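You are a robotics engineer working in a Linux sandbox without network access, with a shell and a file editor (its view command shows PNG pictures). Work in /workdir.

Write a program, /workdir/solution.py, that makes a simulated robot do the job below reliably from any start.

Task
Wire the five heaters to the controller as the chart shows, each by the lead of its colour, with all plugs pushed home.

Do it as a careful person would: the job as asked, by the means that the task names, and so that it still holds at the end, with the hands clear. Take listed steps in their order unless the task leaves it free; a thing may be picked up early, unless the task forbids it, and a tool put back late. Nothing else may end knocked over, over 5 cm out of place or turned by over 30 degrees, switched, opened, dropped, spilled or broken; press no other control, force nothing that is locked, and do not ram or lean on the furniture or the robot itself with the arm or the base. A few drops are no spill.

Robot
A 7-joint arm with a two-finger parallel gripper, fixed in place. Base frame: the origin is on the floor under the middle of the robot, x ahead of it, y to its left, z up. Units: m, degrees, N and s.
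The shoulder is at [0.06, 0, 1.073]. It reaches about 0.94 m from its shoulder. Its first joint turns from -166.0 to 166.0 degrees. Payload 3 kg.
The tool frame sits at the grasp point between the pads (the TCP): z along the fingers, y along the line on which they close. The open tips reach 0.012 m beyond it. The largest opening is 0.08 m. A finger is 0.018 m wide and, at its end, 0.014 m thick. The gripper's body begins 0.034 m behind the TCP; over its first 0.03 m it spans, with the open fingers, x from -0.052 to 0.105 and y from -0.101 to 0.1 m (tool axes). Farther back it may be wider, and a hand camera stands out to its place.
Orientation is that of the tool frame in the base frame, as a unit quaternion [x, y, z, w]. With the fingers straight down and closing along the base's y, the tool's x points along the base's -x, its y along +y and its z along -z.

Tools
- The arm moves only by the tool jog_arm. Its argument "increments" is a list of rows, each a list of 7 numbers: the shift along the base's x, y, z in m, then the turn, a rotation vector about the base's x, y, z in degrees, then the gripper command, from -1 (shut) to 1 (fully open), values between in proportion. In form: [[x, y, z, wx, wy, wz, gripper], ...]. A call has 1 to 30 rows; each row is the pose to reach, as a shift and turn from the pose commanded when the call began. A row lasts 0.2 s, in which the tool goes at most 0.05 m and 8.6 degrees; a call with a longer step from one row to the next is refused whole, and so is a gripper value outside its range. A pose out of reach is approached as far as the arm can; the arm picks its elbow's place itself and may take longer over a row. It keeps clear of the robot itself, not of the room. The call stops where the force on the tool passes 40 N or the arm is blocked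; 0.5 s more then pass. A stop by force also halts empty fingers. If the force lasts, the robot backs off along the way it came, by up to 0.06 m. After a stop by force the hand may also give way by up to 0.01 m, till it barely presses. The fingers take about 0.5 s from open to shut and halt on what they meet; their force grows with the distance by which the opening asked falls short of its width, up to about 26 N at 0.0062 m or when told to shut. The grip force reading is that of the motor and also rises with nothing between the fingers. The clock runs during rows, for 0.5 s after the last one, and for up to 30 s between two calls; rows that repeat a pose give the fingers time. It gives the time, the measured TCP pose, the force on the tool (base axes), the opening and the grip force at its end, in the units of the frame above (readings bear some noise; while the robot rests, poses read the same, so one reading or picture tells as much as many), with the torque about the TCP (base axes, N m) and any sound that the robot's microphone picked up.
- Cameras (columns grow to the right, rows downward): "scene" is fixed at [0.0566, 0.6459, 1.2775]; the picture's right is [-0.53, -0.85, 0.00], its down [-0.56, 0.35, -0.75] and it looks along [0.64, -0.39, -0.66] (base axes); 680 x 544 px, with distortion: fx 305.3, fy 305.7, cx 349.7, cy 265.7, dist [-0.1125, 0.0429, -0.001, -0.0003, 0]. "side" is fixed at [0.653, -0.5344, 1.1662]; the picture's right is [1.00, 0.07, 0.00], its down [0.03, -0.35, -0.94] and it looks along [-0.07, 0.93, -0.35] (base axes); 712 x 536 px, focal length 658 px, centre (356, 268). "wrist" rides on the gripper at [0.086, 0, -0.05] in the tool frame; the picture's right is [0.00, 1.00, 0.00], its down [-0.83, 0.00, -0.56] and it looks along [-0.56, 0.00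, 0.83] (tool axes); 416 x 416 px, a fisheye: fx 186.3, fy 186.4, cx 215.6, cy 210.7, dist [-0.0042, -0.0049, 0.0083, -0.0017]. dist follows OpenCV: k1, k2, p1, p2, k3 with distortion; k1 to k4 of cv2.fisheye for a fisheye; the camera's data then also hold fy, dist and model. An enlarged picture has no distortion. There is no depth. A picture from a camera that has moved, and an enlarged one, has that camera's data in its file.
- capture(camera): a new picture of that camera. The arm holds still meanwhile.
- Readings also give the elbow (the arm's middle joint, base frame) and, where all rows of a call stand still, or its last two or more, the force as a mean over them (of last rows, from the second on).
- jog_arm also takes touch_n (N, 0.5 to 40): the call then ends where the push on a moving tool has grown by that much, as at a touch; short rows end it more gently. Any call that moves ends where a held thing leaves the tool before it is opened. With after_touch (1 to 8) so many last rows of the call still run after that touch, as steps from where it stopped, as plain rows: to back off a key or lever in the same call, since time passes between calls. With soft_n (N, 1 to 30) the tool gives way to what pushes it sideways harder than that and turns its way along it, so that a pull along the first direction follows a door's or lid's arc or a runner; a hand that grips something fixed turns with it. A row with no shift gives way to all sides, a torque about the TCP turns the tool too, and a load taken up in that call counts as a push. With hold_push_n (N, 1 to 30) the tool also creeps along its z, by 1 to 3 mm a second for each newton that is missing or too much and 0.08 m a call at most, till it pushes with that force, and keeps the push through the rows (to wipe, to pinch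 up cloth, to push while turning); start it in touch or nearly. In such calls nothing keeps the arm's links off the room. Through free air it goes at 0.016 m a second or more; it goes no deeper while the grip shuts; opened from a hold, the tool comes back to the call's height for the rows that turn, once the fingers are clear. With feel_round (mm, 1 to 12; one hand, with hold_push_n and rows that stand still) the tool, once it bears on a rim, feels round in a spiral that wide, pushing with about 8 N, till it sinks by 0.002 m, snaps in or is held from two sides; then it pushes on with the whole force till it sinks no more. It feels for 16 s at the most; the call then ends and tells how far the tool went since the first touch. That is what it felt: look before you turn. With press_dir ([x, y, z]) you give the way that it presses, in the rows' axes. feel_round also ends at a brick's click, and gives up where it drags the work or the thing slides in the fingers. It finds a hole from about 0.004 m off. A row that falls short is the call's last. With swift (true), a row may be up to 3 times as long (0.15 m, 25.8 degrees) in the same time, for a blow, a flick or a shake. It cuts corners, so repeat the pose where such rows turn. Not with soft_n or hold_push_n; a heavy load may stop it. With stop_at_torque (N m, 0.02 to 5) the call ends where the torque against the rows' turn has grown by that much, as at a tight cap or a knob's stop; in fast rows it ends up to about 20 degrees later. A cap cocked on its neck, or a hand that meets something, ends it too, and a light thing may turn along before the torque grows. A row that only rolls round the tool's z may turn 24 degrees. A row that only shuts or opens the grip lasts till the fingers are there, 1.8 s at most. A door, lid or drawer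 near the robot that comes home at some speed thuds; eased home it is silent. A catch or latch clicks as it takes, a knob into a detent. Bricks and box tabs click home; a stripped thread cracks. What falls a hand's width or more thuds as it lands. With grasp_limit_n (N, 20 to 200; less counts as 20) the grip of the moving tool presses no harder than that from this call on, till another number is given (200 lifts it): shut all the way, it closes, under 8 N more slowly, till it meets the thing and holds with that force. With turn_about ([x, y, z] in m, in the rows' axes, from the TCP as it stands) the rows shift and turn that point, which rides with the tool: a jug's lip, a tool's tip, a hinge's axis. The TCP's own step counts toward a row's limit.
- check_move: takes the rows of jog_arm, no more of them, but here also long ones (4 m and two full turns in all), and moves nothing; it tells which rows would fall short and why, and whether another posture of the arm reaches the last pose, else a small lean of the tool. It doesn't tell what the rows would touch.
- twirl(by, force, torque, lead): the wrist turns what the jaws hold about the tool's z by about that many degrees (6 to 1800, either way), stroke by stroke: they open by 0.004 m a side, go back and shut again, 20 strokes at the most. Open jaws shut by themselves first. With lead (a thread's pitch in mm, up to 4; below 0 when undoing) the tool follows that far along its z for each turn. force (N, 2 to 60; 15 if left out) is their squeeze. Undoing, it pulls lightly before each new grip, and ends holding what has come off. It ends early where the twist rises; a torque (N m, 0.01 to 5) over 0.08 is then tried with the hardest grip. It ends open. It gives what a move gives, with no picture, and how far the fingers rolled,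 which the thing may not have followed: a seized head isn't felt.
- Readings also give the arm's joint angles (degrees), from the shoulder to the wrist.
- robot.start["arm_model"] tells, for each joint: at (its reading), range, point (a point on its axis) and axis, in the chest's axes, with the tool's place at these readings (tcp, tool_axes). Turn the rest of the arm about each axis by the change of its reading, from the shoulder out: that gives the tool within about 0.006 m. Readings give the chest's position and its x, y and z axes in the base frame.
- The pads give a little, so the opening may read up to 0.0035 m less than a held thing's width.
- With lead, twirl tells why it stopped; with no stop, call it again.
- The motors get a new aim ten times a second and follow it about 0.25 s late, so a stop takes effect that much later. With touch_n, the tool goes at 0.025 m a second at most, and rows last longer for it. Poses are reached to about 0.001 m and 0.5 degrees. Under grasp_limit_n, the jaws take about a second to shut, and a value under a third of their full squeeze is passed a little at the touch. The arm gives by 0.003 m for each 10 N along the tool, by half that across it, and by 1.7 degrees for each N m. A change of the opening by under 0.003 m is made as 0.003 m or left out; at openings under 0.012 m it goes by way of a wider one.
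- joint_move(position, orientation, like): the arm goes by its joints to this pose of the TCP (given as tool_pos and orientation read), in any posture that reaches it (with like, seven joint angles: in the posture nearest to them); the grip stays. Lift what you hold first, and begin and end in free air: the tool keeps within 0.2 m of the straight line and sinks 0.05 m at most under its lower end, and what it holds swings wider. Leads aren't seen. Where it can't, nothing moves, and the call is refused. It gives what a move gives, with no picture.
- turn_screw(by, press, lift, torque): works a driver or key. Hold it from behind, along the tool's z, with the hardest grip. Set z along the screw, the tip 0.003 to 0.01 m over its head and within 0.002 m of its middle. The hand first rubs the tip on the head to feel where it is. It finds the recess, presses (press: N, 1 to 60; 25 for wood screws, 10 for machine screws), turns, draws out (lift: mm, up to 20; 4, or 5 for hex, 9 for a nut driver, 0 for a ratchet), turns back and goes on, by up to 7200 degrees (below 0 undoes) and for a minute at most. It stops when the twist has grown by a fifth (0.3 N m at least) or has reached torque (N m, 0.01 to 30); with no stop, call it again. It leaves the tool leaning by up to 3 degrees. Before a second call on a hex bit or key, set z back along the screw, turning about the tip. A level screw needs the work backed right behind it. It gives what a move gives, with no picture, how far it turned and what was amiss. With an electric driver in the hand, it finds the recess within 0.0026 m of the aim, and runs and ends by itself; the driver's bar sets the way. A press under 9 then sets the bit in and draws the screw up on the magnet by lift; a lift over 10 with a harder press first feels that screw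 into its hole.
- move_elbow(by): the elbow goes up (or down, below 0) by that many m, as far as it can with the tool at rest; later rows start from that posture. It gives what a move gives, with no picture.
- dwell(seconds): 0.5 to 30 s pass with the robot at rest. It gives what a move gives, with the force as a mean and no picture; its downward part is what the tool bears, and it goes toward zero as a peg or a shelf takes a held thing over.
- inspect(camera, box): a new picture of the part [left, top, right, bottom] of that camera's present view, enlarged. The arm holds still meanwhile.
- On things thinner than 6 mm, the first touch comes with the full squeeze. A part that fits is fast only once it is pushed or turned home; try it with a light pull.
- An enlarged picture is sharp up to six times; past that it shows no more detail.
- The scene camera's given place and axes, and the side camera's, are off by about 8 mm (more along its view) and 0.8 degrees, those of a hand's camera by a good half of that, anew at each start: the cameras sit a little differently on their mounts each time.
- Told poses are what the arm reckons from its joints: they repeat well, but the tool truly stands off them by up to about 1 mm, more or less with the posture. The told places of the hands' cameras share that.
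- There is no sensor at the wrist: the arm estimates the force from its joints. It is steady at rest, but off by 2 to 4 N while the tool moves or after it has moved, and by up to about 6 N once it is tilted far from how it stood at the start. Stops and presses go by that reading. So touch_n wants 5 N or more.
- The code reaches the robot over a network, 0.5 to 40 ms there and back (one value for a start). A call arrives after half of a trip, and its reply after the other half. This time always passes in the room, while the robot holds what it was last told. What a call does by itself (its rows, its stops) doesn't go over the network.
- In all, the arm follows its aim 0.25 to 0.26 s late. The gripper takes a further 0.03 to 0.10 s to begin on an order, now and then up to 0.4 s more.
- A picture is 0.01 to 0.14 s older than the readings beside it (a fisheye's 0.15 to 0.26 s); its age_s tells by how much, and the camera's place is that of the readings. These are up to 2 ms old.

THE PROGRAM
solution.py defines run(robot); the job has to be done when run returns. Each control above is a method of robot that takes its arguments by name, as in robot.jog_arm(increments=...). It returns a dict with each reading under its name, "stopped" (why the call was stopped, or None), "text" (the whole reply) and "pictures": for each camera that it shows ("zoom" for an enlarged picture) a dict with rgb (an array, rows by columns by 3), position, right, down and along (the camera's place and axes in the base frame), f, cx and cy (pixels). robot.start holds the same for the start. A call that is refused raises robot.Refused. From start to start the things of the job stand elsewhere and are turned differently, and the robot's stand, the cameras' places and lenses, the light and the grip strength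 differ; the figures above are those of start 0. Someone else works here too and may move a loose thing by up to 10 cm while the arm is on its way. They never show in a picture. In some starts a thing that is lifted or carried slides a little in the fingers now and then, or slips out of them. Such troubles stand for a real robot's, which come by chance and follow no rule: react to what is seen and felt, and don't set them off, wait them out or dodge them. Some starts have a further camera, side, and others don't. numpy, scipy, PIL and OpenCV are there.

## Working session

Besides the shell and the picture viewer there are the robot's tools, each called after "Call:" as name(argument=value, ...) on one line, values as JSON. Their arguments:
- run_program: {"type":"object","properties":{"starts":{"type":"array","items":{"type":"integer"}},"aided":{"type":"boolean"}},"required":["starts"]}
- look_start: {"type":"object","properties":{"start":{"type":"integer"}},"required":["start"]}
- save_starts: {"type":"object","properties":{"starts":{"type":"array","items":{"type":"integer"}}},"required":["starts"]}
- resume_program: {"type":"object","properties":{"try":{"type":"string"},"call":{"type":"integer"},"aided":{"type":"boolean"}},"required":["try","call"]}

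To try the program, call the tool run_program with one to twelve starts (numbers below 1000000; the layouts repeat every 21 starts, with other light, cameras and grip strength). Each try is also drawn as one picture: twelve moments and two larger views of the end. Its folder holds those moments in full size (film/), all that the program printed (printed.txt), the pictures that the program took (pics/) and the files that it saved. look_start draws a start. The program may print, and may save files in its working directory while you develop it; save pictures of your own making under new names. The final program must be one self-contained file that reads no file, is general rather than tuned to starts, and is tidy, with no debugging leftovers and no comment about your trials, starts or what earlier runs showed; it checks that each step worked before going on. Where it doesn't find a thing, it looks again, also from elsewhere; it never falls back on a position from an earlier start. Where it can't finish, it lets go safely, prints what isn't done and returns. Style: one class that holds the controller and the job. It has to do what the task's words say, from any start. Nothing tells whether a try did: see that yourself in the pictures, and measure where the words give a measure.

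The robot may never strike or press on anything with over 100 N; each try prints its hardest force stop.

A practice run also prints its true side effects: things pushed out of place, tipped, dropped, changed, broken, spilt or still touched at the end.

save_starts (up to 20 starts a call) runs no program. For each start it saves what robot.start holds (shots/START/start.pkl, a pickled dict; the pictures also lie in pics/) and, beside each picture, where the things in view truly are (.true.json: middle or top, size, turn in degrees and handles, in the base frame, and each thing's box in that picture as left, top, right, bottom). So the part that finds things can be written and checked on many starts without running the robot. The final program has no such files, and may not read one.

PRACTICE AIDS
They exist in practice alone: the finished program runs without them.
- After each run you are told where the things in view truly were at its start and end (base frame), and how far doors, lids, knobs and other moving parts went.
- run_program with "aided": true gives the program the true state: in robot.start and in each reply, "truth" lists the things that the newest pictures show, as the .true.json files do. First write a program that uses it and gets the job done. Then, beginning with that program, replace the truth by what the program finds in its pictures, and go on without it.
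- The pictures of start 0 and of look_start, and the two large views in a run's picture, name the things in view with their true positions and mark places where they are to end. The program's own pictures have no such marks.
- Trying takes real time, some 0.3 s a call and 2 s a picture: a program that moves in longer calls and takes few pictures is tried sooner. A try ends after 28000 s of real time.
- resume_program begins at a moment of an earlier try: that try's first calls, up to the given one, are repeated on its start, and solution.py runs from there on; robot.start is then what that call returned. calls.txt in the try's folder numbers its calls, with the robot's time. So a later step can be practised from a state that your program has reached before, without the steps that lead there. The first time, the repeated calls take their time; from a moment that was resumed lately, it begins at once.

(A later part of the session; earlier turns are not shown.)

```bash
cd /workdir; ls; ls dev; wc -l dev/p*.py solution.py; cat dev/build.sh; cat dev/final.sh
```

```text
a.jpg
b.jpg
c.jpg
cache
dev
m.jpg
m2.jpg
m40.jpg
m_scene_0.jpg
m_scene_10.jpg
m_side_0.jpg
m_side_10.jpg
m_wrist_0.jpg
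m_wrist_10.jpg
pics
runs
shots
solution.py
start0
ba1.py
base.py
bm.py
brief.sh
bs.py
build.sh
c1.py
c2.py
cal0.pkl
cl.py
cov.py
debug.py
e1.py
e2.py
ed.py
ev.py
exp_2.py
exp_3.py
exp_4.py
exp_5.py
exp_6.py
exp_7.py
exp_8.py
exp_9.py
exp_lw.py
final.sh
final_candidate1.py
fitshow.py
geo.py
h2.py
h3.py
h4.py
he.py
hv.py
k1.py
k2.py
k3.py
k4.py
k5.py
k6.py
k7.py
k8.py
kin.py
lg.py
lw.py
maps.py
mkheld.py
mkmaps.py
mkset.py
mont.py
off.py
p1_head.py
p1b_chart.py
p1c_plugs.py
p1c_v2.py
p1c_v3.py
p2_arm.py
p2_arm_v1.py
p2_arm_v2.py
p2_arm_v3.py
p2_arm_v4.py
p2_arm_v5.py
p2_arm_v6.py
pv.py
r1.py
replay.py
resume.py
s1.py
st.py
st2.py
sv.py
sv2.py
t1.py
t2.py
t3.py
t4.py
t5.py
t6.py
t7.py
x1.py
x2.py
x3.py
x4.py
x5.py
x6.py
x7.py
x8.py
   287 dev/p1_head.py
    84 dev/p1b_chart.py
   235 dev/p1c_plugs.py
   178 dev/p1c_v2.py
   206 dev/p1c_v3.py
   867 dev/p2_arm.py
   589 dev/p2_arm_v1.py
   681 dev/p2_arm_v2.py
   743 dev/p2_arm_v3.py
   780 dev/p2_arm_v4.py
   808 dev/p2_arm_v5.py
   817 dev/p2_arm_v6.py
     8 dev/pv.py
  1572 solution.py
  7855 total
#!/bin/bash
# build.sh [run call]: development build, optionally carrying the state of an earlier try at a call
cd /workdir
cat dev/p1_head.py dev/p1b_chart.py dev/p1c_plugs.py dev/p2_arm.py dev/fitshow.py dev/debug.py > solution.py
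if [ -n "$1" ]; then python -c "
import pickle
print('STATE=',repr(pickle.load(open('runs/$1/log.pkl','rb'))['states'][$2]))" >> solution.py; fi
python -m pyflakes solution.py 2>/dev/null | head; python -c "compile(open('solution.py').read(),'s','exec')"
#!/bin/bash
cd /workdir
python - <<'P'
import re
s=''.join(open('dev/'+f).read() for f in ('p1_head.py','p1b_chart.py','p1c_plugs.py','p2_arm.py'))
s=s.replace('    def note(self, *what):\n        pass\n\n','')
s=re.sub(r'\n *self\.note\(.*','',s)
s=re.sub(r'\n{4,}','\n\n\n',s)
open('solution.py','w').write(s)
P
python -m pyflakes solution.py; python -c "compile(open('solution.py').read(),'s','exec')"; awk 'length>120{print FNR": "length}' solution.py; grep -n "note" solution.py; wc solution.py
```

```bash
cd /workdir; sed -n 1,520p dev/p2_arm.py
```

```text
class Wiring:
    """The arm's controller and the wiring job.

    Places on the bench are (right, inward, up) from the foot of the controller's middle socket.
    An end is a lead's colour and a side: 0 for the controller, 1 for the heater.
    """

    def __init__(self, robot):
        self.robot = robot
        self.reading = robot.start
        self.grip = 1.0
        self.settled = True
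        self.snapped = False
        self.fisheye = as_view(robot.start["pictures"]["wrist"])
        self.mount = np.zeros(6)
        self.origin = self.right = self.inward = self.rows = None
        self.ground = self.edges = self.scene = self.reach = None
        self.sockets, self.seated, self.pressed_again = {}, set(), set()
        self.attempts, self.tried, self.mirages = [], [], []
        self.setbacks = 0       # failed steps in a row
        self.in_doubt = False   # whether the seated plugs need a look
        self.held = None

    # ------------------------------------------------------------ moving

    @property
    def tcp(self):
        return np.array(self.reading["tool_pos"], float)

    @property
    def axes(self):
        return Rotation.from_quat(self.reading["orientation"]).as_matrix()

    def place(self, right, inward, up=0.0):
        return self.origin + right * self.right + inward * self.inward + up * UP

    def on_bench(self, points):
        return (points - self.origin) @ np.column_stack([self.right, self.inward, UP])

    def turn_to(self, axes):
        return Rotation.from_matrix(axes @ self.axes.T).as_rotvec(degrees=True)

    def listen(self):
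        """A plug snaps as it goes home and pops as it is pulled out."""
        sounds = " ".join(line for line in self.reading["text"].splitlines() if line.startswith("heard"))
        self.snapped |= "snap" in sounds
        self.in_doubt |= "pop" in sounds

    def jog(self, shift=(0, 0, 0), turn=(0, 0, 0), step=0.035, rest=0, **options):
        """Shift and turn the tool in even rows. With options, tells whether they ended the move."""
        change = np.concatenate([shift, turn]).astype(float)
        count = max(1, int(np.ceil(max(np.linalg.norm(shift) / step, np.linalg.norm(turn) / 7.5))))
        calls = -(-count // (30 - rest))
        count = -(-count // calls)
        rows = [[*map(float, change * k / count / calls), self.grip] for k in range(1, count + 1)]
        for _ in range(calls):
            self.reading = self.robot.jog_arm(increments=rows + rows[-1:] * rest, **options)
            self.listen()
            if self.reading["stopped"]:
                self.settled = False
                if not options:
                    raise Trouble("the arm was " + self.reading["stopped"])
                return True
        self.settled = rest >= 2 and "out of reach" not in self.reading["text"]
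        return False

    def move(self, place, axes, within=0.005, **options):
        """Go to a pose. While a lead is held, a pull on it ends the move."""
        guard = {"touch_n": 14} if self.held is not None and "touch_n" not in options else {}
        if self.jog(place - self.tcp, self.turn_to(axes), **options, **guard):
            if guard:
                raise Trouble("the lead was caught or lost on the way")
        elif np.linalg.norm(place - self.tcp) > within:
            raise Trouble("the arm fell short")

    def rise(self):
        missing = CARRY_HEIGHT - self.on_bench(self.tcp)[2]
        if missing > 0.005:
            self.move(self.tcp + missing * UP, self.axes, within=0.02, step=0.02)

    def set_gap(self, gap, now=True):
        self.grip = float(np.clip(gap / 0.04 - 1, -1, 1))
        if now:
            self.jog(rest=2)

    def reaches(self, place, axes, spare):
        """Whether the arm gets to a pose, and that much further from the robot."""
        rows = [[*map(float, place + beyond * level(place) - self.tcp), *map(float, self.turn_to(axes)), self.grip]
                for beyond in (0, spare)]
        return "would fall short" not in self.robot.check_move(increments=rows)["text"]

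    # ------------------------------------------------------------ looking

    def enlarge(self, points):
        """An enlarged picture from the hand camera that takes in these points."""
        if not self.settled:
            self.reading, self.settled = self.robot.dwell(seconds=0.5), True
        lens = remounted(changed(self.fisheye, place=self.tcp + self.axes @ LENS,
                                 axes=LENS_AXES @ self.axes.T), self.mount)
        pixels = project(lens, np.reshape(points, (-1, 3)))
        size = self.fisheye.rgb.shape[0]
        half = np.clip(np.ptp(pixels, axis=0).max() / 2 + 2, 24, size / 3)
        middle = np.clip((pixels.min(0) + pixels.max(0)) / 2, half, size - half)
        box = [int(round(edge)) for edge in (*(middle - half), *(middle + half))]
        reply = self.robot.inspect(camera="wrist", box=box)
        return remounted(as_view(reply["pictures"]["zoom"]), self.mount)

    def close_up(self, centre, size):
        return with_shares(self.enlarge(centre + size * np.concatenate([np.eye(3), -np.eye(3)])), self.ground)

    def aim(self, target, heading, lean, distance):
        """Put the hand camera at that distance, with the target on its axis."""
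        axes = hand_axes(heading, lean)
        self.move(target - axes @ (LENS + distance * LENS_AXES[2]), axes, within=0.15, rest=2)

    def face(self, bearing):
        """Swing the hand round the robot, high over the benches, and look outwards and down."""
        present = angle_between([1, 0, 0], self.tcp)
        for heading in np.linspace(present, bearing, 2 + int(abs(bearing - present) / 30)):
            ahead = turned([1, 0, 0], heading)
            self.move(0.48 * ahead + (USUAL_BENCH_HEIGHT + 0.34) * UP, hand_axes(ahead, 0), within=0.2, rest=2)

    def unwind(self):
        """Where the elbow has swung aside or the wrist has flipped, go to a plain posture high over the bench."""
        joints = self.reading["joint angles"]
        if abs(joints[2]) < 12 and abs(joints[4]) < 45:
            return
        for _ in range(12):     # at a joint's limit each call gains only a little
            if self.on_bench(self.tcp)[2] > 0.14 or self.jog(0.06 * UP, touch_n=9):
                break
        right, inward, up = self.on_bench(self.tcp)
        place, axes = self.place(right, min(inward, -0.12), max(up, 0.22)), hand_axes(self.inward, -8)
        like = [angle_between([1, 0, 0], place), 20, 0, 110, 0, 55, angle_between(self.inward, place)]
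        if up > CARRY_HEIGHT:
            with suppress(self.robot.Refused):
                self.reading = self.robot.joint_move(position=place.tolist(), like=[float(q) for q in like],
                                                     orientation=Rotation.from_matrix(axes).as_quat().tolist())
                self.settled = False
                self.note("unwind", self.reading["joint angles"], self.on_bench(self.tcp), self.reading["clock"])

    def approach(self, place, axes):
        """Cross the bench at the present height, and only then lean the hand and come down to a pose."""
        over = self.place(self.on_bench(place)[0], *self.on_bench(self.tcp)[1:])
        if np.linalg.norm(over - self.tcp) > 0.1:
            self.move(over, self.axes, within=np.inf)
            self.unwind()
        self.move(place, axes, rest=2)

    # ------------------------------------------------------------ surveying

    def find_leads_roughly(self):
        """Yields where the leads seem to lie: by the first pictures, then by a look round with the hand."""
        strands = [s for picture in self.robot.start["pictures"].values() for s in find_strands(as_view(picture))]
        bearing = angle_between([1, 0, 0], self.tcp)
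        looks = list(range(-105, 106, 35))
        while True:
            bundle = find_bundle(strands)
            if bundle is not None:
                yield bundle
                strands = []
            if not looks:
                return
            hint = np.median([angle_between([1, 0, 0], s.middle) for s in strands] or [bearing])
            looks.sort(key=lambda look: abs(look - hint))
            self.face(looks.pop(0))
            strands += find_strands(as_view(self.robot.capture(camera="wrist")["pictures"]["wrist"]))

    def find_rows_roughly(self, middle, inward):
        """The controller's and the heaters' sockets to about 1 cm, by triangulation."""
        right = np.cross(inward, UP)
        faces = [middle + depth * inward + 0.03 * UP for depth in (0.16, 0.08, 0.24)]    # the likeliest first
        seen = ([], [])
        for aside, lean, distance in ((-0.07, 22, 0.35), (0.07, 22, 0.35), (-0.18, 25, 0.33), (0.18, 25, 0.33),
                                      (0.0, 15, 0.42), (0.1, 22, 0.42), (-0.1, 22, 0.42),
                                      (-0.25, 18, 0.3), (0.25, 18, 0.3)):
            self.aim(faces[0] + aside * right, inward, lean, distance)
            for side in (-1, 1):
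                view = self.enlarge(grid(faces[0] + 0.16 * side * right, right, UP, (-0.24, 0.24), (-0.05, 0.05)))
                for ringed, sightings in enumerate(seen):
                    found = (find_socket_row(view, face, inward, ringed) for face in faces)
                    pixels = next((pixels for pixels in found if pixels is not None), None)
                    if pixels is not None:
                        sightings.insert(0, (view, pixels))
                        socket = on_plane(view, pixels[2], faces[0], UP)
                        faces.sort(key=lambda face: abs((face - socket) @ inward))
            rows = [triangulate_row(sightings) for sightings in seen]
            if all(row is not None for row in rows):
                between = rows[1][2] - rows[0][2]
                if abs(between[2]) < 0.025 and np.linalg.norm(between) > 0.25:
                    return rows
        raise Trouble("the sockets were not found")

    def measure_rows(self, rows):
        """Measure the sockets from several sides, which also tells how the camera is mounted."""
        self.mount, sightings = np.zeros(6), []
        for ringed, row in enumerate(rows):
            right = level(row[4] - row[0])
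            inward = np.cross(UP, right)
            for swing, lean, aside in ((0, 25, 0), (-38, 30, 0), (0, 15, -0.075),
                                       (0, -10, 0), (0, 15, 0.075), (38, 5, 0)):
                self.aim(row[2] + aside * right, turned(inward, swing), lean, 0.215)
                view = self.enlarge(grid(row[2], right, UP, (-0.135, 0.135), (-0.02, 0.04)))
                for k, socket in enumerate(row):
                    pixel = find_socket(view, socket, inward, ringed, 0.018)
                    if pixel is not None:
                        sightings.append((view, 5 * ringed + k, pixel))
        if min(sum(s[1] == k for s in sightings) for k in range(10)) < 3:
            raise Trouble("a socket could not be measured")
        mount, sockets, miss = fit_mount(sightings, np.concatenate(rows))
        if miss > 1.0:
            raise Trouble("the views of the sockets do not agree")
        self.mount, self.rows = mount, sockets.reshape(2, 5, 3)
        self.right = level(sum(row[4] - row[0] for row in self.rows))
        self.inward = np.cross(UP, self.right)
        self.origin = np.append(self.rows[0, 2, :2], self.rows[1, :, 2].mean() - HEATER_SOCKET_HEIGHT)

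    def read_chart(self, aside):
        """Which two sockets each lead joins, from the chart and the labels over the sockets."""
        labels = {}
        for side in (1, 0):
            self.aim(self.rows[side, 2] + aside * self.right, self.inward, 27, 0.21)
            view = self.enlarge(grid(self.rows[side, 2], self.right, UP, (-0.14, 0.14), (0, 0.035)))
            labels[side] = [label_above(view, socket, self.right, side == 0) for socket in self.rows[side]]
        behind = self.rows.mean((0, 1)) + 0.19 * self.inward + 0.15 * UP
        self.aim(behind + aside * self.right, self.inward, 42, 0.45)
        colours, *printed = zip(*chart_rows(self.enlarge(grid(behind, self.right, UP, (-0.25, 0.25), (-0.13, 0.13)))))
        self.sockets = {(colour, side): self.rows[side, k] for side in (0, 1)
                        for colour, k in zip(colours, pair_up(printed[side], labels[side]))}

    def survey(self):
        for middle, inward in self.find_leads_roughly():
            with suppress(Trouble):
                self.measure_rows(self.find_rows_roughly(middle, inward))
                break
        else:
            raise Trouble("the sockets were not found")
        for aside in (0.0, 0.025, -0.025, 0.05, -0.05):
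            with suppress(Trouble):
                return self.read_chart(aside)
        raise Trouble("the chart could not be read")

    def look_over_bench(self):
        """Map the leads from above and find the loose plugs. After setbacks the viewpoints vary."""
        swing, lean = ((0, -8), (0, -8), (20, -18), (-20, 0))[self.setbacks % 4]
        if self.setbacks:
            self.unwind()
        self.set_gap(0.08, now=False)
        ends = self.on_bench(self.rows.reshape(-1, 3))[:, 0]
        stations = np.linspace(ends.min() - 0.04, ends.max() + 0.02, 3)
        views = {}
        for station in stations[::1 if self.on_bench(self.tcp)[0] < stations[1] else -1]:
            middle = self.place(station, -0.125)
            self.aim(middle, turned(self.inward, swing), lean, 0.33)
            views[station] = self.enlarge(grid(middle, self.right, self.inward, (-0.18, 0.18), (-0.18, 0.14)))
        self.unwind()
        along = np.arange(stations[0] - 0.22, stations[-1] + 0.22, 0.001)
        points = grid(self.place(0, 0, BARREL_R), self.right, self.inward, along, np.arange(-0.34, 0.004, 0.001))
        nearest = np.abs(along[:, None] - stations).argmin(1)
        strips = [rectify(views[station], points[:, nearest == k])[0] for k, station in enumerate(stations)]
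        if self.ground is None:
            self.measure_bench(points, np.concatenate(strips, 1))
        self.scene = self.read_map(points, np.concatenate([evenly_lit(strip / self.ground) for strip in strips], 1))
        self.scene.views = views

    def measure_bench(self, points, image):
        """The colour and the edges of the bench top, from a map of it."""
        right, inward, _ = self.on_bench(points).transpose(2, 0, 1)
        self.ground = np.median(image[(inward > -0.2) & (inward < -0.03)], axis=0)
        logs = np.log(image / self.ground + 0.04)
        top = (np.ptp(logs, axis=2) < 0.15) & (logs.mean(2) > -0.5)
        gaps = np.array([right[0, 0], *right[0, top.mean(0) < 0.25], right[0, -1]])
        ends = self.on_bench(self.rows.reshape(-1, 3))[:, 0]
        self.edges = Record(front=inward[top.mean(1) > 0.4].min(), left=gaps[gaps < ends.min()].max(),
                            right=gaps[gaps > ends.max()].min())

    def read_map(self, points, ratios):
        """The colours, the cables and the loose plugs in a map of the bench."""
< truncated lines 280-285 >
... plugs = by_colour(shares), []
        for colour in COLOURS:
            for plug in self.name_ends(colour, find_plugs(points, pattern_maps(ratios, maps, colour, free), colour)):
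                plugs.append(plug)
                free &= ~footprint(points, plug, 0.002)
        cables = cable_maps(points, ratios, plugs)
        cables[(outside > -0.01) | (inward > -0.02)] = 0
        return Record(points=points, maps=maps, cables=by_colour(cables), plugs=plugs)

    def is_mirage(self, plug):
        """Whether close looks have twice found no such plug there."""
        return sum(m.colour == plug.colour and np.linalg.norm(m.centre - plug.centre) < 0.015 for m in self.mirages) > 1

    def name_ends(self, colour, plugs):
        """The loose ones among a colour's plugs, each with the end that it is to be."""
        open_ends = [(colour, side) for side in (0, 1) if (colour, side) not in self.seated]
        taken = [self.sockets[colour, side] for side in (0, 1) if (colour, side) in self.seated]
        plugs = [plug for plug in plugs if not self.is_mirage(plug)
                 and all(np.linalg.norm((plug.centre - socket)[:2]) > 0.03 for socket in taken)][:len(open_ends)]
        cost = np.array([[np.sum((p.centre - self.sockets[end]) ** 2) for end in open_ends] for p in plugs])
        if not plugs:
            return []
        return [changed(plugs[i], end=open_ends[k], measured=False) for i, k in zip(*linear_sum_assignment(cost))]

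    def feel_bench(self):
        """Touch a bare spot of the bench: how far the finger tips reach, by the camera's heights."""
        patch = combinations(span(0.021, 0.003), span(0.021, 0.003), [0])
        spots = [self.place(*spot) for spot in combinations(np.arange(0.1, 0.4, 0.02), np.arange(-0.2, -0.1, 0.01))]
        spot = min(spots, key=lambda spot: self.clutter(spot + patch) + (self.plug_overlap(spot + patch) > 0))
        self.reach = FINGER_REACH
        self.set_gap(0, now=False)
        self.move(spot + 0.04 * UP, hand_axes(self.inward, 0))
        self.move(spot + 0.02 * UP, self.axes, step=0.01)
        if self.jog(-0.014 * UP, step=0.001, touch_n=5) and abs(self.on_bench(self.tcp)[2] - FINGER_REACH) < 0.004:
            self.reach = self.on_bench(self.tcp)[2]
        self.note("reach", round(self.reach, 4), self.clutter(spot + patch))
        self.rise()

    def look_closely(self, plug, grip):
        """Measure a plug from just above a grip on it, together with the picture from above."""
        self.set_gap(grip.gap, now=False)
        self.approach(grip.tcp + 0.065 * UP, grip.axes)
        above = min(self.scene.views.items(), key=lambda v: abs(v[0] - self.on_bench(plug.centre)[0]))[1]
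        views = [self.close_up(plug.centre, 0.035), with_shares(above, self.ground)]
        sight = (above.place - plug.centre) / (above.place - plug.centre)[2]
        start = plug.centre + (BARREL_R - self.on_bench(plug.centre)[2]) * sight
        fits = [fit_barrel(views, plug.colour, start + up * sight, level(plug.axis),
                           (0.004, 0.004, 1e-6, 0.15, 1e-5 + 10 * up)) for up in (0, 0.002, 0.004, 0.007, 0.012)]
        centre, axis, support = max(fits, key=lambda fit: fit[2][0] + 0.5 * fit[2][1] - 40 * fit[0][2])
        self.note("close", plug.colour, views, centre, axis, support)
        ways = [way for way in (axis, -axis) if sleeve_shows(views[0], centre, way)]
        if support[0] < max(0.25, 0.5 - 0.5 * support[1]) or not ways:
            self.mirages.append(plug)
            raise Trouble(f"the {plug.colour} plug is not where it was seen")
        plug.centre, plug.axis, plug.measured = centre, ways[0], True

    def note(self, *what):
        pass

    # ------------------------------------------------------------ planning grips

    def home_of(self, end):
        return Record(colour=end[0], end=end, centre=self.sockets[end] - BARREL_L / 2 * self.inward, axis=self.inward)

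    def plug_of(self, end):
        """That end's plug, or None if it is loose and was not seen."""
        if end in self.seated:
            return self.home_of(end)
        return next((plug for plug in self.scene.plugs if plug.end == end), None)

    def fixed_overlap(self, points):
        """How deep the points dip into the controller, the heaters or what stands beside the bench."""
        right, inward, up = self.on_bench(points).T
        first, last = np.sort(self.on_bench(self.rows.reshape(-1, 3))[:, 0])[[0, -1]]
        row = (right > first - 0.04) & (right < last + 0.03)
        beside = (right < self.edges.left - 0.03) | (right > self.edges.right + 0.03) | (inward > 0.11)
        tops = np.select([beside, row & (inward > 0.008), row & (inward > -0.002)],
                         [0.2, HEATER_HEIGHT, CASE_HEIGHT], -1)
        return (tops - up).max()

    def plug_overlap(self, points, spared=None):
        others = [p for p in self.scene.plugs if p.end != spared] + [self.home_of(end) for end in self.seated]
        return max([(top_of(p, points) - points[:, 2]).max() for p in others], default=-1)

    def cover(self, points, share):
        """How much of the points a colour map covers."""
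        pixels = (self.on_bench(points) - self.on_bench(self.scene.points[0, 0]))[None, :, :2] / 0.001
        return lookup(share, pixels).mean()

    def clutter(self, points, spared=None):
        return sum(self.cover(points, self.scene.maps[colour]) for colour in COLOURS if colour != spared)

    def rated(self, grip, plug):
        """The grip with what obstacles add to its cost."""
        points = grip.tcp + hand_points(grip.width, grip.gap) @ grip.axes.T
        overlap = self.plug_overlap(points, None if grip.kind == "cable" else plug.end)
        margin = 0.003 * (grip.kind == "barrel" and not plug.measured) * self.inward
        heading = angle_between(self.inward, -grip.axes[:, 0])
        roll = angle_between(self.inward, grip.tcp) - heading      # about what the last joint would read
        blocked = (overlap > 0.003 or self.fixed_overlap(points + margin) > 0
                   or abs(heading) > (158 if abs(roll) < 145 else 140))
        return changed(grip, cost=np.inf if blocked else grip.cost + 700 * max(overlap, 0))

    def barrel_grips(self, plug):
        """Grips across the barrel with the pin ahead, fit for plugging it in."""
        frame, grips = frame_about(plug.axis), []
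        axes = hand_axes(plug.axis, LEAN + np.clip(np.degrees(plug.axis[2]), -8, 5))
        for back, gap, high in itertools.product((0.003, 0.007), (0.028, 0.022), (False, True)):
            spot = plug.centre - back * plug.axis
            sides = np.arange(0.011, gap / 2 + 0.015, 0.002)
            if high or self.clutter(spot + combinations(span(0.006, 0.003), [*sides, *-sides], [0]) @ frame) < 0.04:
                over = spot + combinations(span(0.012, 0.002), (-0.003, 0, 0.003), [0]) @ frame
                cost = 1.0 * high + 20 * max(self.clutter(over, plug.colour) - 0.03, 0) + 40 * (back + 0.028 - gap)
                grips.append(self.rated(Record(kind="barrel", tcp=spot + (self.reach - (0.001 if high else 0.004)) * UP,
                                               axes=axes, gap=gap, width=2 * BARREL_R, depths=[0],
                                               early=0.002 if high else 0.004, cost=cost), plug))
        return grips

    def reversed_grips(self, plug):
        """Grips across the barrel with the cable ahead, for moving a plug that points away from the sockets."""
        return [changed(grip, kind="reversed", cost=grip.cost + 1.5)
                for grip in self.barrel_grips(changed(plug, axis=-plug.axis))]

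    def lengthwise_grips(self, plug):
        """Grips on the barrel's two faces, which need no room beside the plug."""
        frame, grips = frame_about(plug.axis), []
        over = self.clutter(plug.centre + combinations(span(0.034, 0.002), (-0.003, 0.003), [0]) @ frame, plug.colour)
        slope = Rotation.align_vectors(plug.axis, level(plug.axis))[0].as_matrix()
        doubt = min(self.on_bench(plug.centre)[2] - BARREL_R, 0.004)    # a plug that seems raised may lie flat
        for way, lean, aside, skew in itertools.product((1, -1), (5, 18, 22, 27, 31),
                                                        (-0.003, 0, 0.004, 0.007), (0, -8, 8)):
            heading = turned(way * frame[1], skew)
            axes = slope @ hand_axes(heading, lean)
            # A leaning finger that touches the pin rolls the plug away, so it stays a little higher.
            tip, best_aside = (SLEEVE_R + 0.0002, -0.002) if lean > 10 else (PIN_R + 0.0005, 0)
            cost = (0.5 + 0.02 * lean + 100 * abs(aside - best_aside) + 0.08 * abs(skew) + 4 * over
                    + abs(angle_between(self.inward, heading)) / 90)
            grips.append(self.rated(Record(kind="lengthwise", axes=axes, gap=BARREL_L + 0.01, width=BARREL_L,
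                                           tcp=plug.centre + axes @ [aside, 0, -self.reach - tip],
                                           depths=[doubt, doubt + 0.002], early=0.004, cost=cost), plug))
        return grips

    def cable_grips(self, plug):
        """Grips on the cable where it lies flat, the nearer to the plug the better."""
        grips = []
        for spot, way in self.cable_of(plug.colour):
            near = spot + combinations(span(0.009, 0.003), span(0.021, 0.003), [0]) @ frame_about(way)
            cost = 2.5 + 15 * np.linalg.norm(spot - plug.centre) + 30 * self.clutter(near, plug.colour)
            cost += sum(2 for earlier in self.tried if np.linalg.norm(earlier - spot) < 0.02)
            for heading, lean in itertools.product((way, -way), (0, 15)):
                low = self.reach * np.cos(np.radians(lean)) + 0.009 * np.sin(np.radians(lean))
                turn = abs(angle_between(self.inward, heading))
                grips.append(self.rated(Record(kind="cable", tcp=spot + (low - BARREL_R + 0.001) * UP, gap=0.02,
                                               axes=hand_axes(heading, lean), width=2 * CABLE_R, depths=[0.005],
                                               early=0.006, cost=cost + 0.02 * lean + turn / 180), plug))
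        return grips

    def cable_of(self, colour):
        raised = [self.sockets[end] for end in self.seated if end[0] == colour]
        return [(spot, way) for spot, way in find_cable(self.scene.points, self.scene.cables[colour])
                if all(np.linalg.norm(spot - socket) > 0.13 for socket in raised)]

    def best_of(self, grips, spare=0.0):
        """The cheapest grip that the arm can reach, or None."""
        usable = sorted((grip for grip in grips if np.isfinite(grip.cost)), key=lambda grip: grip.cost)
        return next((grip for grip in usable[:30] if self.reaches(grip.tcp, grip.axes, spare)), None)

    def outwards(self, end, point):
        """How far a point lies beyond that end's socket, counted away from the other row."""
        away = np.sign((self.rows[end[1], 2] - self.rows.mean((0, 1))) @ self.right)
        return away * (point - self.sockets[end]) @ self.right

    def nuisance(self, plug, mate):
        """What a loose plug in that place, and its cable, would cost the other loose plugs."""
        cost = 0
        for other in self.scene.plugs:
            if other.colour != plug.colour:
                along, aside, _ = np.abs(frame_about(other.axis) @ (plug.centre - other.centre))
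                cost += 1.5 * (along < 0.055 and aside < 0.04)
                if mate is not None:
                    cable = root_of(plug) + np.arange(0, 0.2, 0.01)[:, None] * unit(mate.centre - plug.centre)
                    cost += 1.5 * (np.linalg.norm(cable - other.centre, axis=1).min() < 0.025)
        return cost

    def has_room(self, point):
        """Whether the hand may set something down there."""
        right, inward, _ = self.on_bench(point)
        return (self.edges.left + 0.06 < right < self.edges.right - 0.06 and self.edges.front + 0.05 < inward < -0.06
                and np.linalg.norm(point[:2]) < np.linalg.norm(self.rows[..., :2], axis=-1).max() - 0.04)

    def resting_place(self, plug, trail):
        """A clear place near a plug from which it can be taken by its barrel. A plug that trails
        that far behind the hand comes to point back the way that it came."""
        mate, towards = self.plug_of(other_end(plug.end)), angle_between(plug.axis, self.inward)
        body = combinations(np.arange(-0.04, 0.05, 0.005), span(0.01, 0.005), [-BARREL_R])
        places = []
        for right, inward, turn in combinations(self.on_bench(plug.centre)[0] + span(0.24, 0.02),
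                                                np.arange(-0.065, self.edges.front, -0.01),
                                                (0,) if trail else (0, 20, 60)):
            centre = self.place(right, inward, BARREL_R)
            distance = np.linalg.norm(centre - plug.centre)
            if distance < 0.03 or turn > abs(towards) or not self.has_room(centre):
                continue
            axis = level(plug.centre - centre) if trail else turned(level(plug.axis), turn * np.sign(towards))
            there, hand = changed(plug, centre=centre, axis=axis), centre - trail * axis
            if not self.has_room(hand):
                continue
            under = centre + body @ frame_about(axis)
            cost = (6 * distance + 0.01 * turn + 0.03 * max(abs(angle_between(axis, self.inward)) - 100, 0)
                    + 6 * self.clutter(under, plug.colour) + 5 * (self.plug_overlap(under, plug.end) > 0)
                    + (20 if trail else 200) * max(inward + 0.135, 0) + self.nuisance(there, mate))
            if plug.end not in self.next_ends():
                cost += 100 * max(0.01 - self.outwards(plug.end, centre), 0)
            if mate is not None and mate.end in self.seated:
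                cost += 300 * max(np.linalg.norm(hand - root_of(mate)) + trail - CABLE_L, 0)
            elif mate is not None:
                cost += 10 * abs(np.linalg.norm(centre - mate.centre) - np.linalg.norm(plug.centre - mate.centre))
            places.append((cost, there))
        best, best_cost = None, np.inf
        for cost, there in sorted(places, key=lambda place: place[0]):
            if cost < best_cost:
                cost += min(5, *(grip.cost for grip in self.barrel_grips(there)))
                if cost < best_cost:
                    best, best_cost = there, cost
        if best is None:
            raise Trouble("there is no clear place on the bench")
        return best

    # ------------------------------------------------------------ handling plugs

    def holds(self, width):
        return width - 0.0035 < self.reading["finger_gap"] < width + 0.001

    def sink_to(self, place, axes):
        """Come down on a pose, the last of the way slowly; tells whether a touch ended it sooner."""
        return any(self.jog(place + above * UP - self.tcp, self.turn_to(axes), step=step, touch_n=6)
```

```bash
cd /workdir; sed -n 278,288p dev/p2_arm.py; echo ......; sed -n 520,870p dev/p2_arm.py
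```

```text
    def read_map(self, points, ratios):
        """The colours, the cables and the loose plugs in a map of the bench."""
        right, inward, _ = self.on_bench(points).transpose(2, 0, 1)
        outside = np.max([self.edges.left - right, right - self.edges.right, self.edges.front - inward], 0)
        free = (outside < -0.003) & (inward < -0.003)
        shares = colour_shares(ratios)
        shares[outside > 0.04] = shares[~free, -1] = 0
        maps, plugs = by_colour(shares), []
        for colour in COLOURS:
            for plug in self.name_ends(colour, find_plugs(points, pattern_maps(ratios, maps, colour, free), colour)):
                plugs.append(plug)
......
        return any(self.jog(place + above * UP - self.tcp, self.turn_to(axes), step=step, touch_n=6)
                   for above, step in ((0.004, 0.004), (0, 0.001)) if self.tcp[2] > place[2] + above)

    def take(self, grip):
        """Come down on a grip and shut the fingers; where they pass over the thing, once more a little lower."""
        self.set_gap(grip.gap, now=False)
        self.move(grip.tcp + 0.024 * UP, grip.axes, step=0.015, rest=1)
        for depth in grip.depths:
            touched = self.sink_to(grip.tcp - depth * UP, grip.axes)
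            if self.tcp[2] > grip.tcp[2] + grip.early:
                raise Trouble("something is under the fingers")
            if touched:
                self.jog(0.0007 * UP)
            self.held = changed(grip, tcp=self.tcp, axes=self.axes)
            self.set_gap(0)
            if self.holds(grip.width):
                return
            self.let_go()
            if touched:
                break
        raise Trouble("the fingers did not take hold")

    def check_hold(self):
        if not self.holds(self.held.width):
            raise Trouble("the lead slipped in the fingers")

    def let_go(self):
        gap, self.held = self.held.gap, None
        self.set_gap(gap)

    def carry(self, place, axes):
        """Lift what is held and bring it over that pose of the TCP."""
        self.rise()
        self.move(np.append(place[:2], self.tcp[2]), axes, within=0.02, step=0.02)

    def lay_down(self, height):
        """Sink to that height, or until something is touched, and let go."""
        self.jog(min(height - self.tcp[2], 0) * UP, step=0.004, touch_n=6)
        self.let_go()

    def refined(self, plug, grip):
        """The best grip of the same kind after a close look at the plug."""
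        self.look_closely(plug, grip)
        kinds = {"barrel": self.barrel_grips, "reversed": self.reversed_grips, "lengthwise": self.lengthwise_grips}
        grip = self.best_of(kinds[grip.kind](plug))
        if grip is None:
            raise Trouble(f"there is no grip on the {plug.colour} plug")
        return grip

    def shift_plug(self, plug, grip):
        """Move a plug to a clear place."""
        trail = 0
        if grip.kind == "cable":
            self.tried.append(np.append(grip.tcp[:2], self.origin[2] + BARREL_R))
            trail = np.linalg.norm(grip.tcp - plug.centre)
            trail *= trail > 0.08
            self.approach(grip.tcp + 0.075 * UP, grip.axes)
        else:
            grip = self.refined(plug, grip)
        there = self.resting_place(plug, trail)
        self.note("shift", plug, grip, there)
        self.take(grip)
        if trail:
            turn, place = np.eye(3), np.append((there.centre - trail * there.axis)[:2], self.held.tcp[2])
        else:
            turn = Rotation.from_rotvec(angle_between(plug.axis, there.axis) * UP, degrees=True).as_matrix()
            place = there.centre + turn @ (self.held.tcp - plug.centre)
        self.carry(place, turn @ self.held.axes)
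        self.lay_down(place[2])
        self.mirages = [mirage for mirage in self.mirages if mirage.colour != plug.colour]

    def measure_held(self, plug, socket):
        """The held plug's middle and axis in the tool frame, seen against the bench top."""
        self.rise()
        above = self.place(self.on_bench(0.9 * socket + 0.1 * self.rows.mean((0, 1)))[0], -0.145, CARRY_HEIGHT)
        self.move(above, hand_axes(self.inward, -5), within=0.06, step=0.02)
        self.check_hold()
        carried = self.axes @ self.held.axes.T
        centre, axis = self.tcp + carried @ (plug.centre - self.held.tcp), carried @ plug.axis
        view = with_sheen(self.close_up(centre, 0.02), plug.colour)
        fits = [fit_barrel([view], plug.colour, centre + along * axis, turned(axis, tilt, self.axes[:, 1]),
                           (0.004, 0.001, 0.003, 0.03, 0.15))
                for along, tilt in combinations((0, -0.006, 0.006), (0, -12, 12))]
        centre, axis, (support,) = max(fits, key=lambda fit: fit[2][0])
        self.note("held", plug.colour, [view], centre, axis, [support])
        if support < 0.3 or not sleeve_shows(view, centre, axis):
            raise Trouble(f"the {plug.colour} plug does not sit right in the fingers")
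        return (centre - self.tcp) @ self.axes, axis @ self.axes

    def enter(self, plug):
        """Bring the pin into its socket as far as it goes lightly; gives its depth."""
        socket = self.sockets[plug.end]
        centre, axis = self.measure_held(plug, socket)
        tip = centre + (BARREL_L / 2 + PIN_L) * axis
        axes = hand_axes(self.inward, LEAN)
        axes = Rotation.align_vectors(self.inward, axes @ axis)[0].as_matrix() @ axes
        lean = np.degrees(np.arcsin(axes[:, 2] @ self.inward))
        if not LEAN - 6 < lean < LEAN + 12 or centre @ axis < -0.006:
            raise Trouble(f"the {plug.colour} plug sits askew in the fingers")
        self.move(socket - 0.035 * self.inward - 0.007 * UP - axes @ tip, axes, step=0.02, rest=2)
        view = self.close_up(socket, 0.02)
        pixel = find_socket(view, socket, self.inward, False, 0.004)
        self.note("socket", view, socket, pixel, lean)
        if pixel is not None:
            socket = on_plane(view, pixel, socket, self.inward)
        self.move(socket - 0.012 * self.inward - axes @ tip, axes, step=0.01)
        self.check_hold()
        self.move(socket - 0.006 * self.inward - axes @ tip, axes, step=0.004)
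        self.move(socket + 0.01 * self.inward - axes @ tip, axes, step=0.002, touch_n=6)
        self.note("touch", self.on_bench(self.tcp + self.axes @ tip)[1])
        self.jog(rest=2, hold_push_n=8, feel_round=4, press_dir=[float(x) for x in self.inward])
        self.note("felt", self.on_bench(self.tcp + self.axes @ tip)[1])
        return self.on_bench(self.tcp + self.axes @ tip)[1]

    def push_home(self, forces=PUSHES):
        """Push a started plug in, with a fresh grip further back where it stalls; tells whether it snapped home."""
        for force in forces:
            if force > forces[0]:
                self.set_gap(0.022)
                self.jog(min(-0.03 - self.on_bench(self.tcp)[1], 0) * self.inward, step=0.004, touch_n=8)
                self.set_gap(0)
            if not self.holds(2 * BARREL_R):
                return False
            self.jog((-0.005 - self.on_bench(self.tcp)[1]) * self.inward, step=0.0015, touch_n=force, soft_n=3)
            self.note("push", self.on_bench(self.tcp)[1], self.snapped)
            if self.snapped:
                return True
        return False

    def leave_socket(self):
        self.let_go()
        self.jog(0.045 * UP - 0.03 * self.inward, step=0.015)
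        self.get_clear()

    def back_out(self):
        """Draw a held plug clear of the sockets."""
        _, inward, up = self.on_bench(self.tcp)
        if self.held.kind == "barrel" and inward > -0.08 and 0.025 < up < CARRY_HEIGHT - 0.02:
            self.jog(-(inward + 0.085) * self.inward, step=0.006, touch_n=38)

    def plug_in(self, plug, grip):
        grip = self.refined(plug, grip)
        self.note("grip", plug, grip)
        self.take(grip)
        for _ in range(3):
            self.snapped = False
            home = self.enter(plug) > 0.015 and (self.snapped or self.push_home())
            if home or not self.holds(2 * BARREL_R):    # a plug that is lost here may have stayed in the socket
                self.seated.add(plug.end)
                self.in_doubt |= not home
                return self.leave_socket()
            self.back_out()
        raise Trouble(f"the {plug.colour} plug did not go home")

    def press_again(self, plug):
        """Take a plug that has backed out of its socket a little, and push it home."""
        axes = hand_axes(self.inward, LEAN)
        grip = Record(kind="barrel", tcp=plug.centre - 0.003 * self.inward + 0.0085 * UP, axes=axes, gap=0.028,
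                      width=2 * BARREL_R, depths=[0], early=0.004)
        self.set_gap(grip.gap, now=False)
        self.move(grip.tcp + 0.05 * UP - 0.02 * self.inward, axes)
        self.take(grip)
        self.snapped = False
        self.push_home(PUSHES if plug.end in self.pressed_again else PUSHES[:1])
        self.pressed_again.add(plug.end)
        self.leave_socket()

    def shed_lead(self, roll):
        """Slacken a lead that hangs on the ledge of a pad, and bring the last joint to that reading.
        The lead slides off once its finger's back is turned to the pull."""
        right, _, up = self.on_bench(self.tcp)
        slack = self.place(0.7 * right + 0.3 * self.on_bench(self.rows.mean((0, 1)))[0], -0.11,
                           max(up - 0.06, CARRY_HEIGHT))
        self.jog(slack - self.tcp, self.turn_to(hand_axes(-self.axes[:, 0], 0)), step=0.01, touch_n=14)
        self.set_gap(0.08)
        for part in (0.5, 1):
            self.jog(turn=part * (self.reading["joint angles"][6] - roll) * UP, touch_n=14)

    def get_clear(self):
        """Take the empty hand so far from the sockets that a lead which hangs on it is felt, and shed that."""
        clear = self.place(self.on_bench(self.tcp)[0], -0.2, 0.27)
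        rolls = sorted((-135, -45, 45, 135), key=lambda roll: abs(abs(roll - self.reading["joint angles"][6]) - 110))
        for roll in rolls:
            legs = (self.tcp + max(CARRY_HEIGHT - self.on_bench(self.tcp)[2], 0) * UP, clear)
            caught = any(self.jog(leg - self.tcp, step=0.01, touch_n=9) for leg in legs
                         if np.linalg.norm(leg - self.tcp) > 0.005)
            if not caught and np.linalg.norm(self.reading["contact_force"]) < 12:
                return
            self.note("shed", roll, self.on_bench(self.tcp), self.reading["contact_force"])
            self.shed_lead(roll)
        raise Trouble("a lead hangs on the hand")

    def free_hand(self):
        """Put what is held back where it was taken, as far as it goes there."""
        failures = (Trouble, self.robot.Refused)
        if self.held is not None:
            with suppress(*failures):
                self.back_out()
                if self.reading["finger_gap"] > 0.001:
                    self.carry(self.held.tcp, self.held.axes)
            with suppress(*failures):
                self.lay_down(self.held.tcp[2] if self.reading["finger_gap"] > 0.001 else self.tcp[2])

    # ------------------------------------------------------------ the job

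    def next_ends(self):
        """Each row is filled from the other row outwards, so that no plug has to pass over a plugged lead."""
        waiting = sorted(self.sockets.keys() - self.seated,
                         key=lambda end: abs((self.sockets[end] - self.rows.mean((0, 1))) @ self.right))
        return [end for k, end in enumerate(waiting) if all(earlier[1] != end[1] for earlier in waiting[:k])]

    def stand_in(self, end):
        """For a plug that is out of sight: the far end of what shows of its cable, or None."""
        cable = self.cable_of(end[0])
        if not cable:
            return None
        mate = self.plug_of(other_end(end)) or self.home_of(other_end(end))
        spot, way = max(cable, key=lambda c: np.linalg.norm(c[0] - mate.centre))
        way = way * np.sign(way @ (spot - mate.centre))
        return Record(colour=end[0], end=end, centre=spot + 0.06 * way, axis=way, measured=False)

    def lies_on(self, other, plug):
        """Whether another loose plug, or the cable near it, is in the way of a plug."""
        patch = combinations(0.009 + span(0.021, 0.003), span(0.015, 0.003), [0])
        around = plug.centre + patch @ frame_about(plug.axis)
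        distance = np.linalg.norm(other.centre - plug.centre)
        return distance < 0.075 or (distance < 0.3 and self.cover(around, self.scene.cables[other.colour]) > 0.02)

    def would_be_buried(self, plug, end):
        """Whether plugging that end in would lay its cable over a loose plug, sweep that against the sockets,
        or cross the way by which it has to be dragged out."""
        outwards = self.outwards(end, plug.centre)
        if plug.end[1] != end[1] and outwards < self.outwards(end, self.rows.mean((0, 1))):
            return False
        near_sockets = self.on_bench(plug.centre)[1] > -0.075
        return outwards < (0.1 if near_sockets else 0.04) or (
            near_sockets and self.best_of(self.barrel_grips(plug) + self.lengthwise_grips(plug), 0.015) is None)

    def options(self, end):
        """What would bring that end on: (cost, action, plug, kinds of grip)."""
        every = (self.barrel_grips, self.reversed_grips, self.lengthwise_grips, self.cable_grips)
        plug = self.plug_of(end)
        if plug is None:
            plug = self.stand_in(end)
            return [] if plug is None else [(3, self.shift_plug, plug, [self.cable_grips])]
        others = [other for other in self.scene.plugs if other.colour != plug.colour]
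        in_front = [other for other in others if self.would_be_buried(other, end)]
        return [(7 * bool(in_front), self.plug_in, plug, [self.barrel_grips]),
                (1.5 + 7 * bool(in_front), self.shift_plug, plug, every),
                *((0.5, self.shift_plug, other, every) for other in in_front),
                *((4, self.shift_plug, other, every) for other in others if self.lies_on(other, plug))]

    def weariness(self, attempt):
        """What the same attempt in the same place, and earlier shifts of that plug, add to its cost."""
        alike = [a for a in self.attempts if (a.action, a.end) == (attempt.action, attempt.end)]
        same = sum(a.kind == attempt.kind and np.linalg.norm(a.centre - attempt.centre) < 0.02 for a in alike)
        return 1.5 * same ** 2 + 0.5 * (len(alike) - same) ** 1.5

    def choose(self):
        """The cheapest thing to do next: a record of the attempt, and the action that makes it."""
        choices = []
        for rank, end in enumerate(self.next_ends()):
            for cost, action, plug, kinds in self.options(end):
                for grips in filter(None, (kind(plug) for kind in kinds)):
                    attempt = Record(action=action.__name__, end=plug.end, centre=plug.centre, kind=grips[0].kind)
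                    choices.append((cost + 2 * rank + self.weariness(attempt), attempt, action, plug, grips))
        best = None
        for cost, attempt, action, plug, grips in sorted(choices, key=lambda c: c[0] + min(g.cost for g in c[4])):
            limit = np.inf if best is None else best[0] - cost
            grip = self.best_of([grip for grip in grips if grip.cost < limit], spare=0.015)
            if grip is not None:
                best = (cost + grip.cost, attempt, partial(action, plug, grip))
        if best is None:
            raise Trouble("no lead can be taken")
        return best[1:]

    def inspect_home(self, end):
        """The plug in that socket as the hand camera shows it, or None."""
        home = self.home_of(end)
        view = self.close_up(home.centre - 0.008 * self.inward, 0.035)
        centre, axis, (support,) = max((fit_barrel([view], end[0], home.centre - out * self.inward, home.axis,
                                                   (0.004, 0.0002, 1e-5, 0.002, 1e-4))
                                        for out in (0, 0.007, 0.014, 0.021)), key=lambda fit: fit[2][0])
        self.note("home", end[0], [view], centre, axis, [support], (centre - home.centre) @ self.inward)
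        return changed(home, centre=centre) if support > 0.35 else None

    def check_row(self, side):
        """Look at a row's plugs: push home what has backed out, and count what is gone as loose."""
        missing, found = {end for end in self.seated if end[1] == side}, []
        for lean, aside in ((-5, 0), (-15, 0.06), (-15, -0.06)):
            if missing:
                self.set_gap(0.08, now=False)
                self.aim(self.rows[side, 2] - 0.02 * self.inward + aside * self.right, self.inward, lean, 0.23)
                found += [plug for plug in map(self.inspect_home, sorted(missing)) if plug is not None]
                missing -= {plug.end for plug in found}
        self.seated -= missing
        gaps = [(self.home_of(plug.end).centre - plug.centre) @ self.inward for plug in found]
        usual = np.median([*gaps, 0.0005])      # the camera's own error, shared by the row
        backed_out = [plug for plug, gap in zip(found, gaps)
                      if gap > 0.002 or (gap > usual + 0.0008 and plug.end not in self.pressed_again)]
        for plug in backed_out:
            self.press_again(plug)
        return not missing and not backed_out

    def step(self):
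        """Do one piece of the job; tells whether all of it is done."""
        self.get_clear()
        if self.in_doubt or len(self.seated) == len(self.sockets):
            in_order = all([self.check_row(1), self.check_row(0)])
            self.in_doubt = False
            return in_order and len(self.seated) == len(self.sockets)
        self.look_over_bench()
        if self.reach is None:
            self.feel_bench()
        attempt, action = self.choose()
        self.attempts.append(attempt)
        action()
        return False

    def wire(self):
        for _ in range(MOST_STEPS):
            try:
                if self.step():
                    return
                self.setbacks = 0
            except (Trouble, self.robot.Refused) as trouble:
                print(f"Trying again: {trouble}.")
                self.setbacks += 1
                self.free_hand()
        raise Trouble("too many attempts failed")

    def run(self):
        try:
            self.survey()
            self.wire()
            print("All five heaters are wired as the chart shows, with every plug home.")
        except Exception as error:
            loose = [f"{colour} at the {SIDES[side]}" for colour in COLOURS for side in (0, 1)
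                     if (colour, side) not in self.seated]
            print(f"Stopped: {error}. Not plugged in: {', '.join(loose) or 'none, but not all are seen to be home'}.")
        if self.origin is not None:
            with suppress(Trouble, self.robot.Refused):
                self.free_hand()
                self.get_clear()


def run(robot):
    Wiring(robot).run()
```

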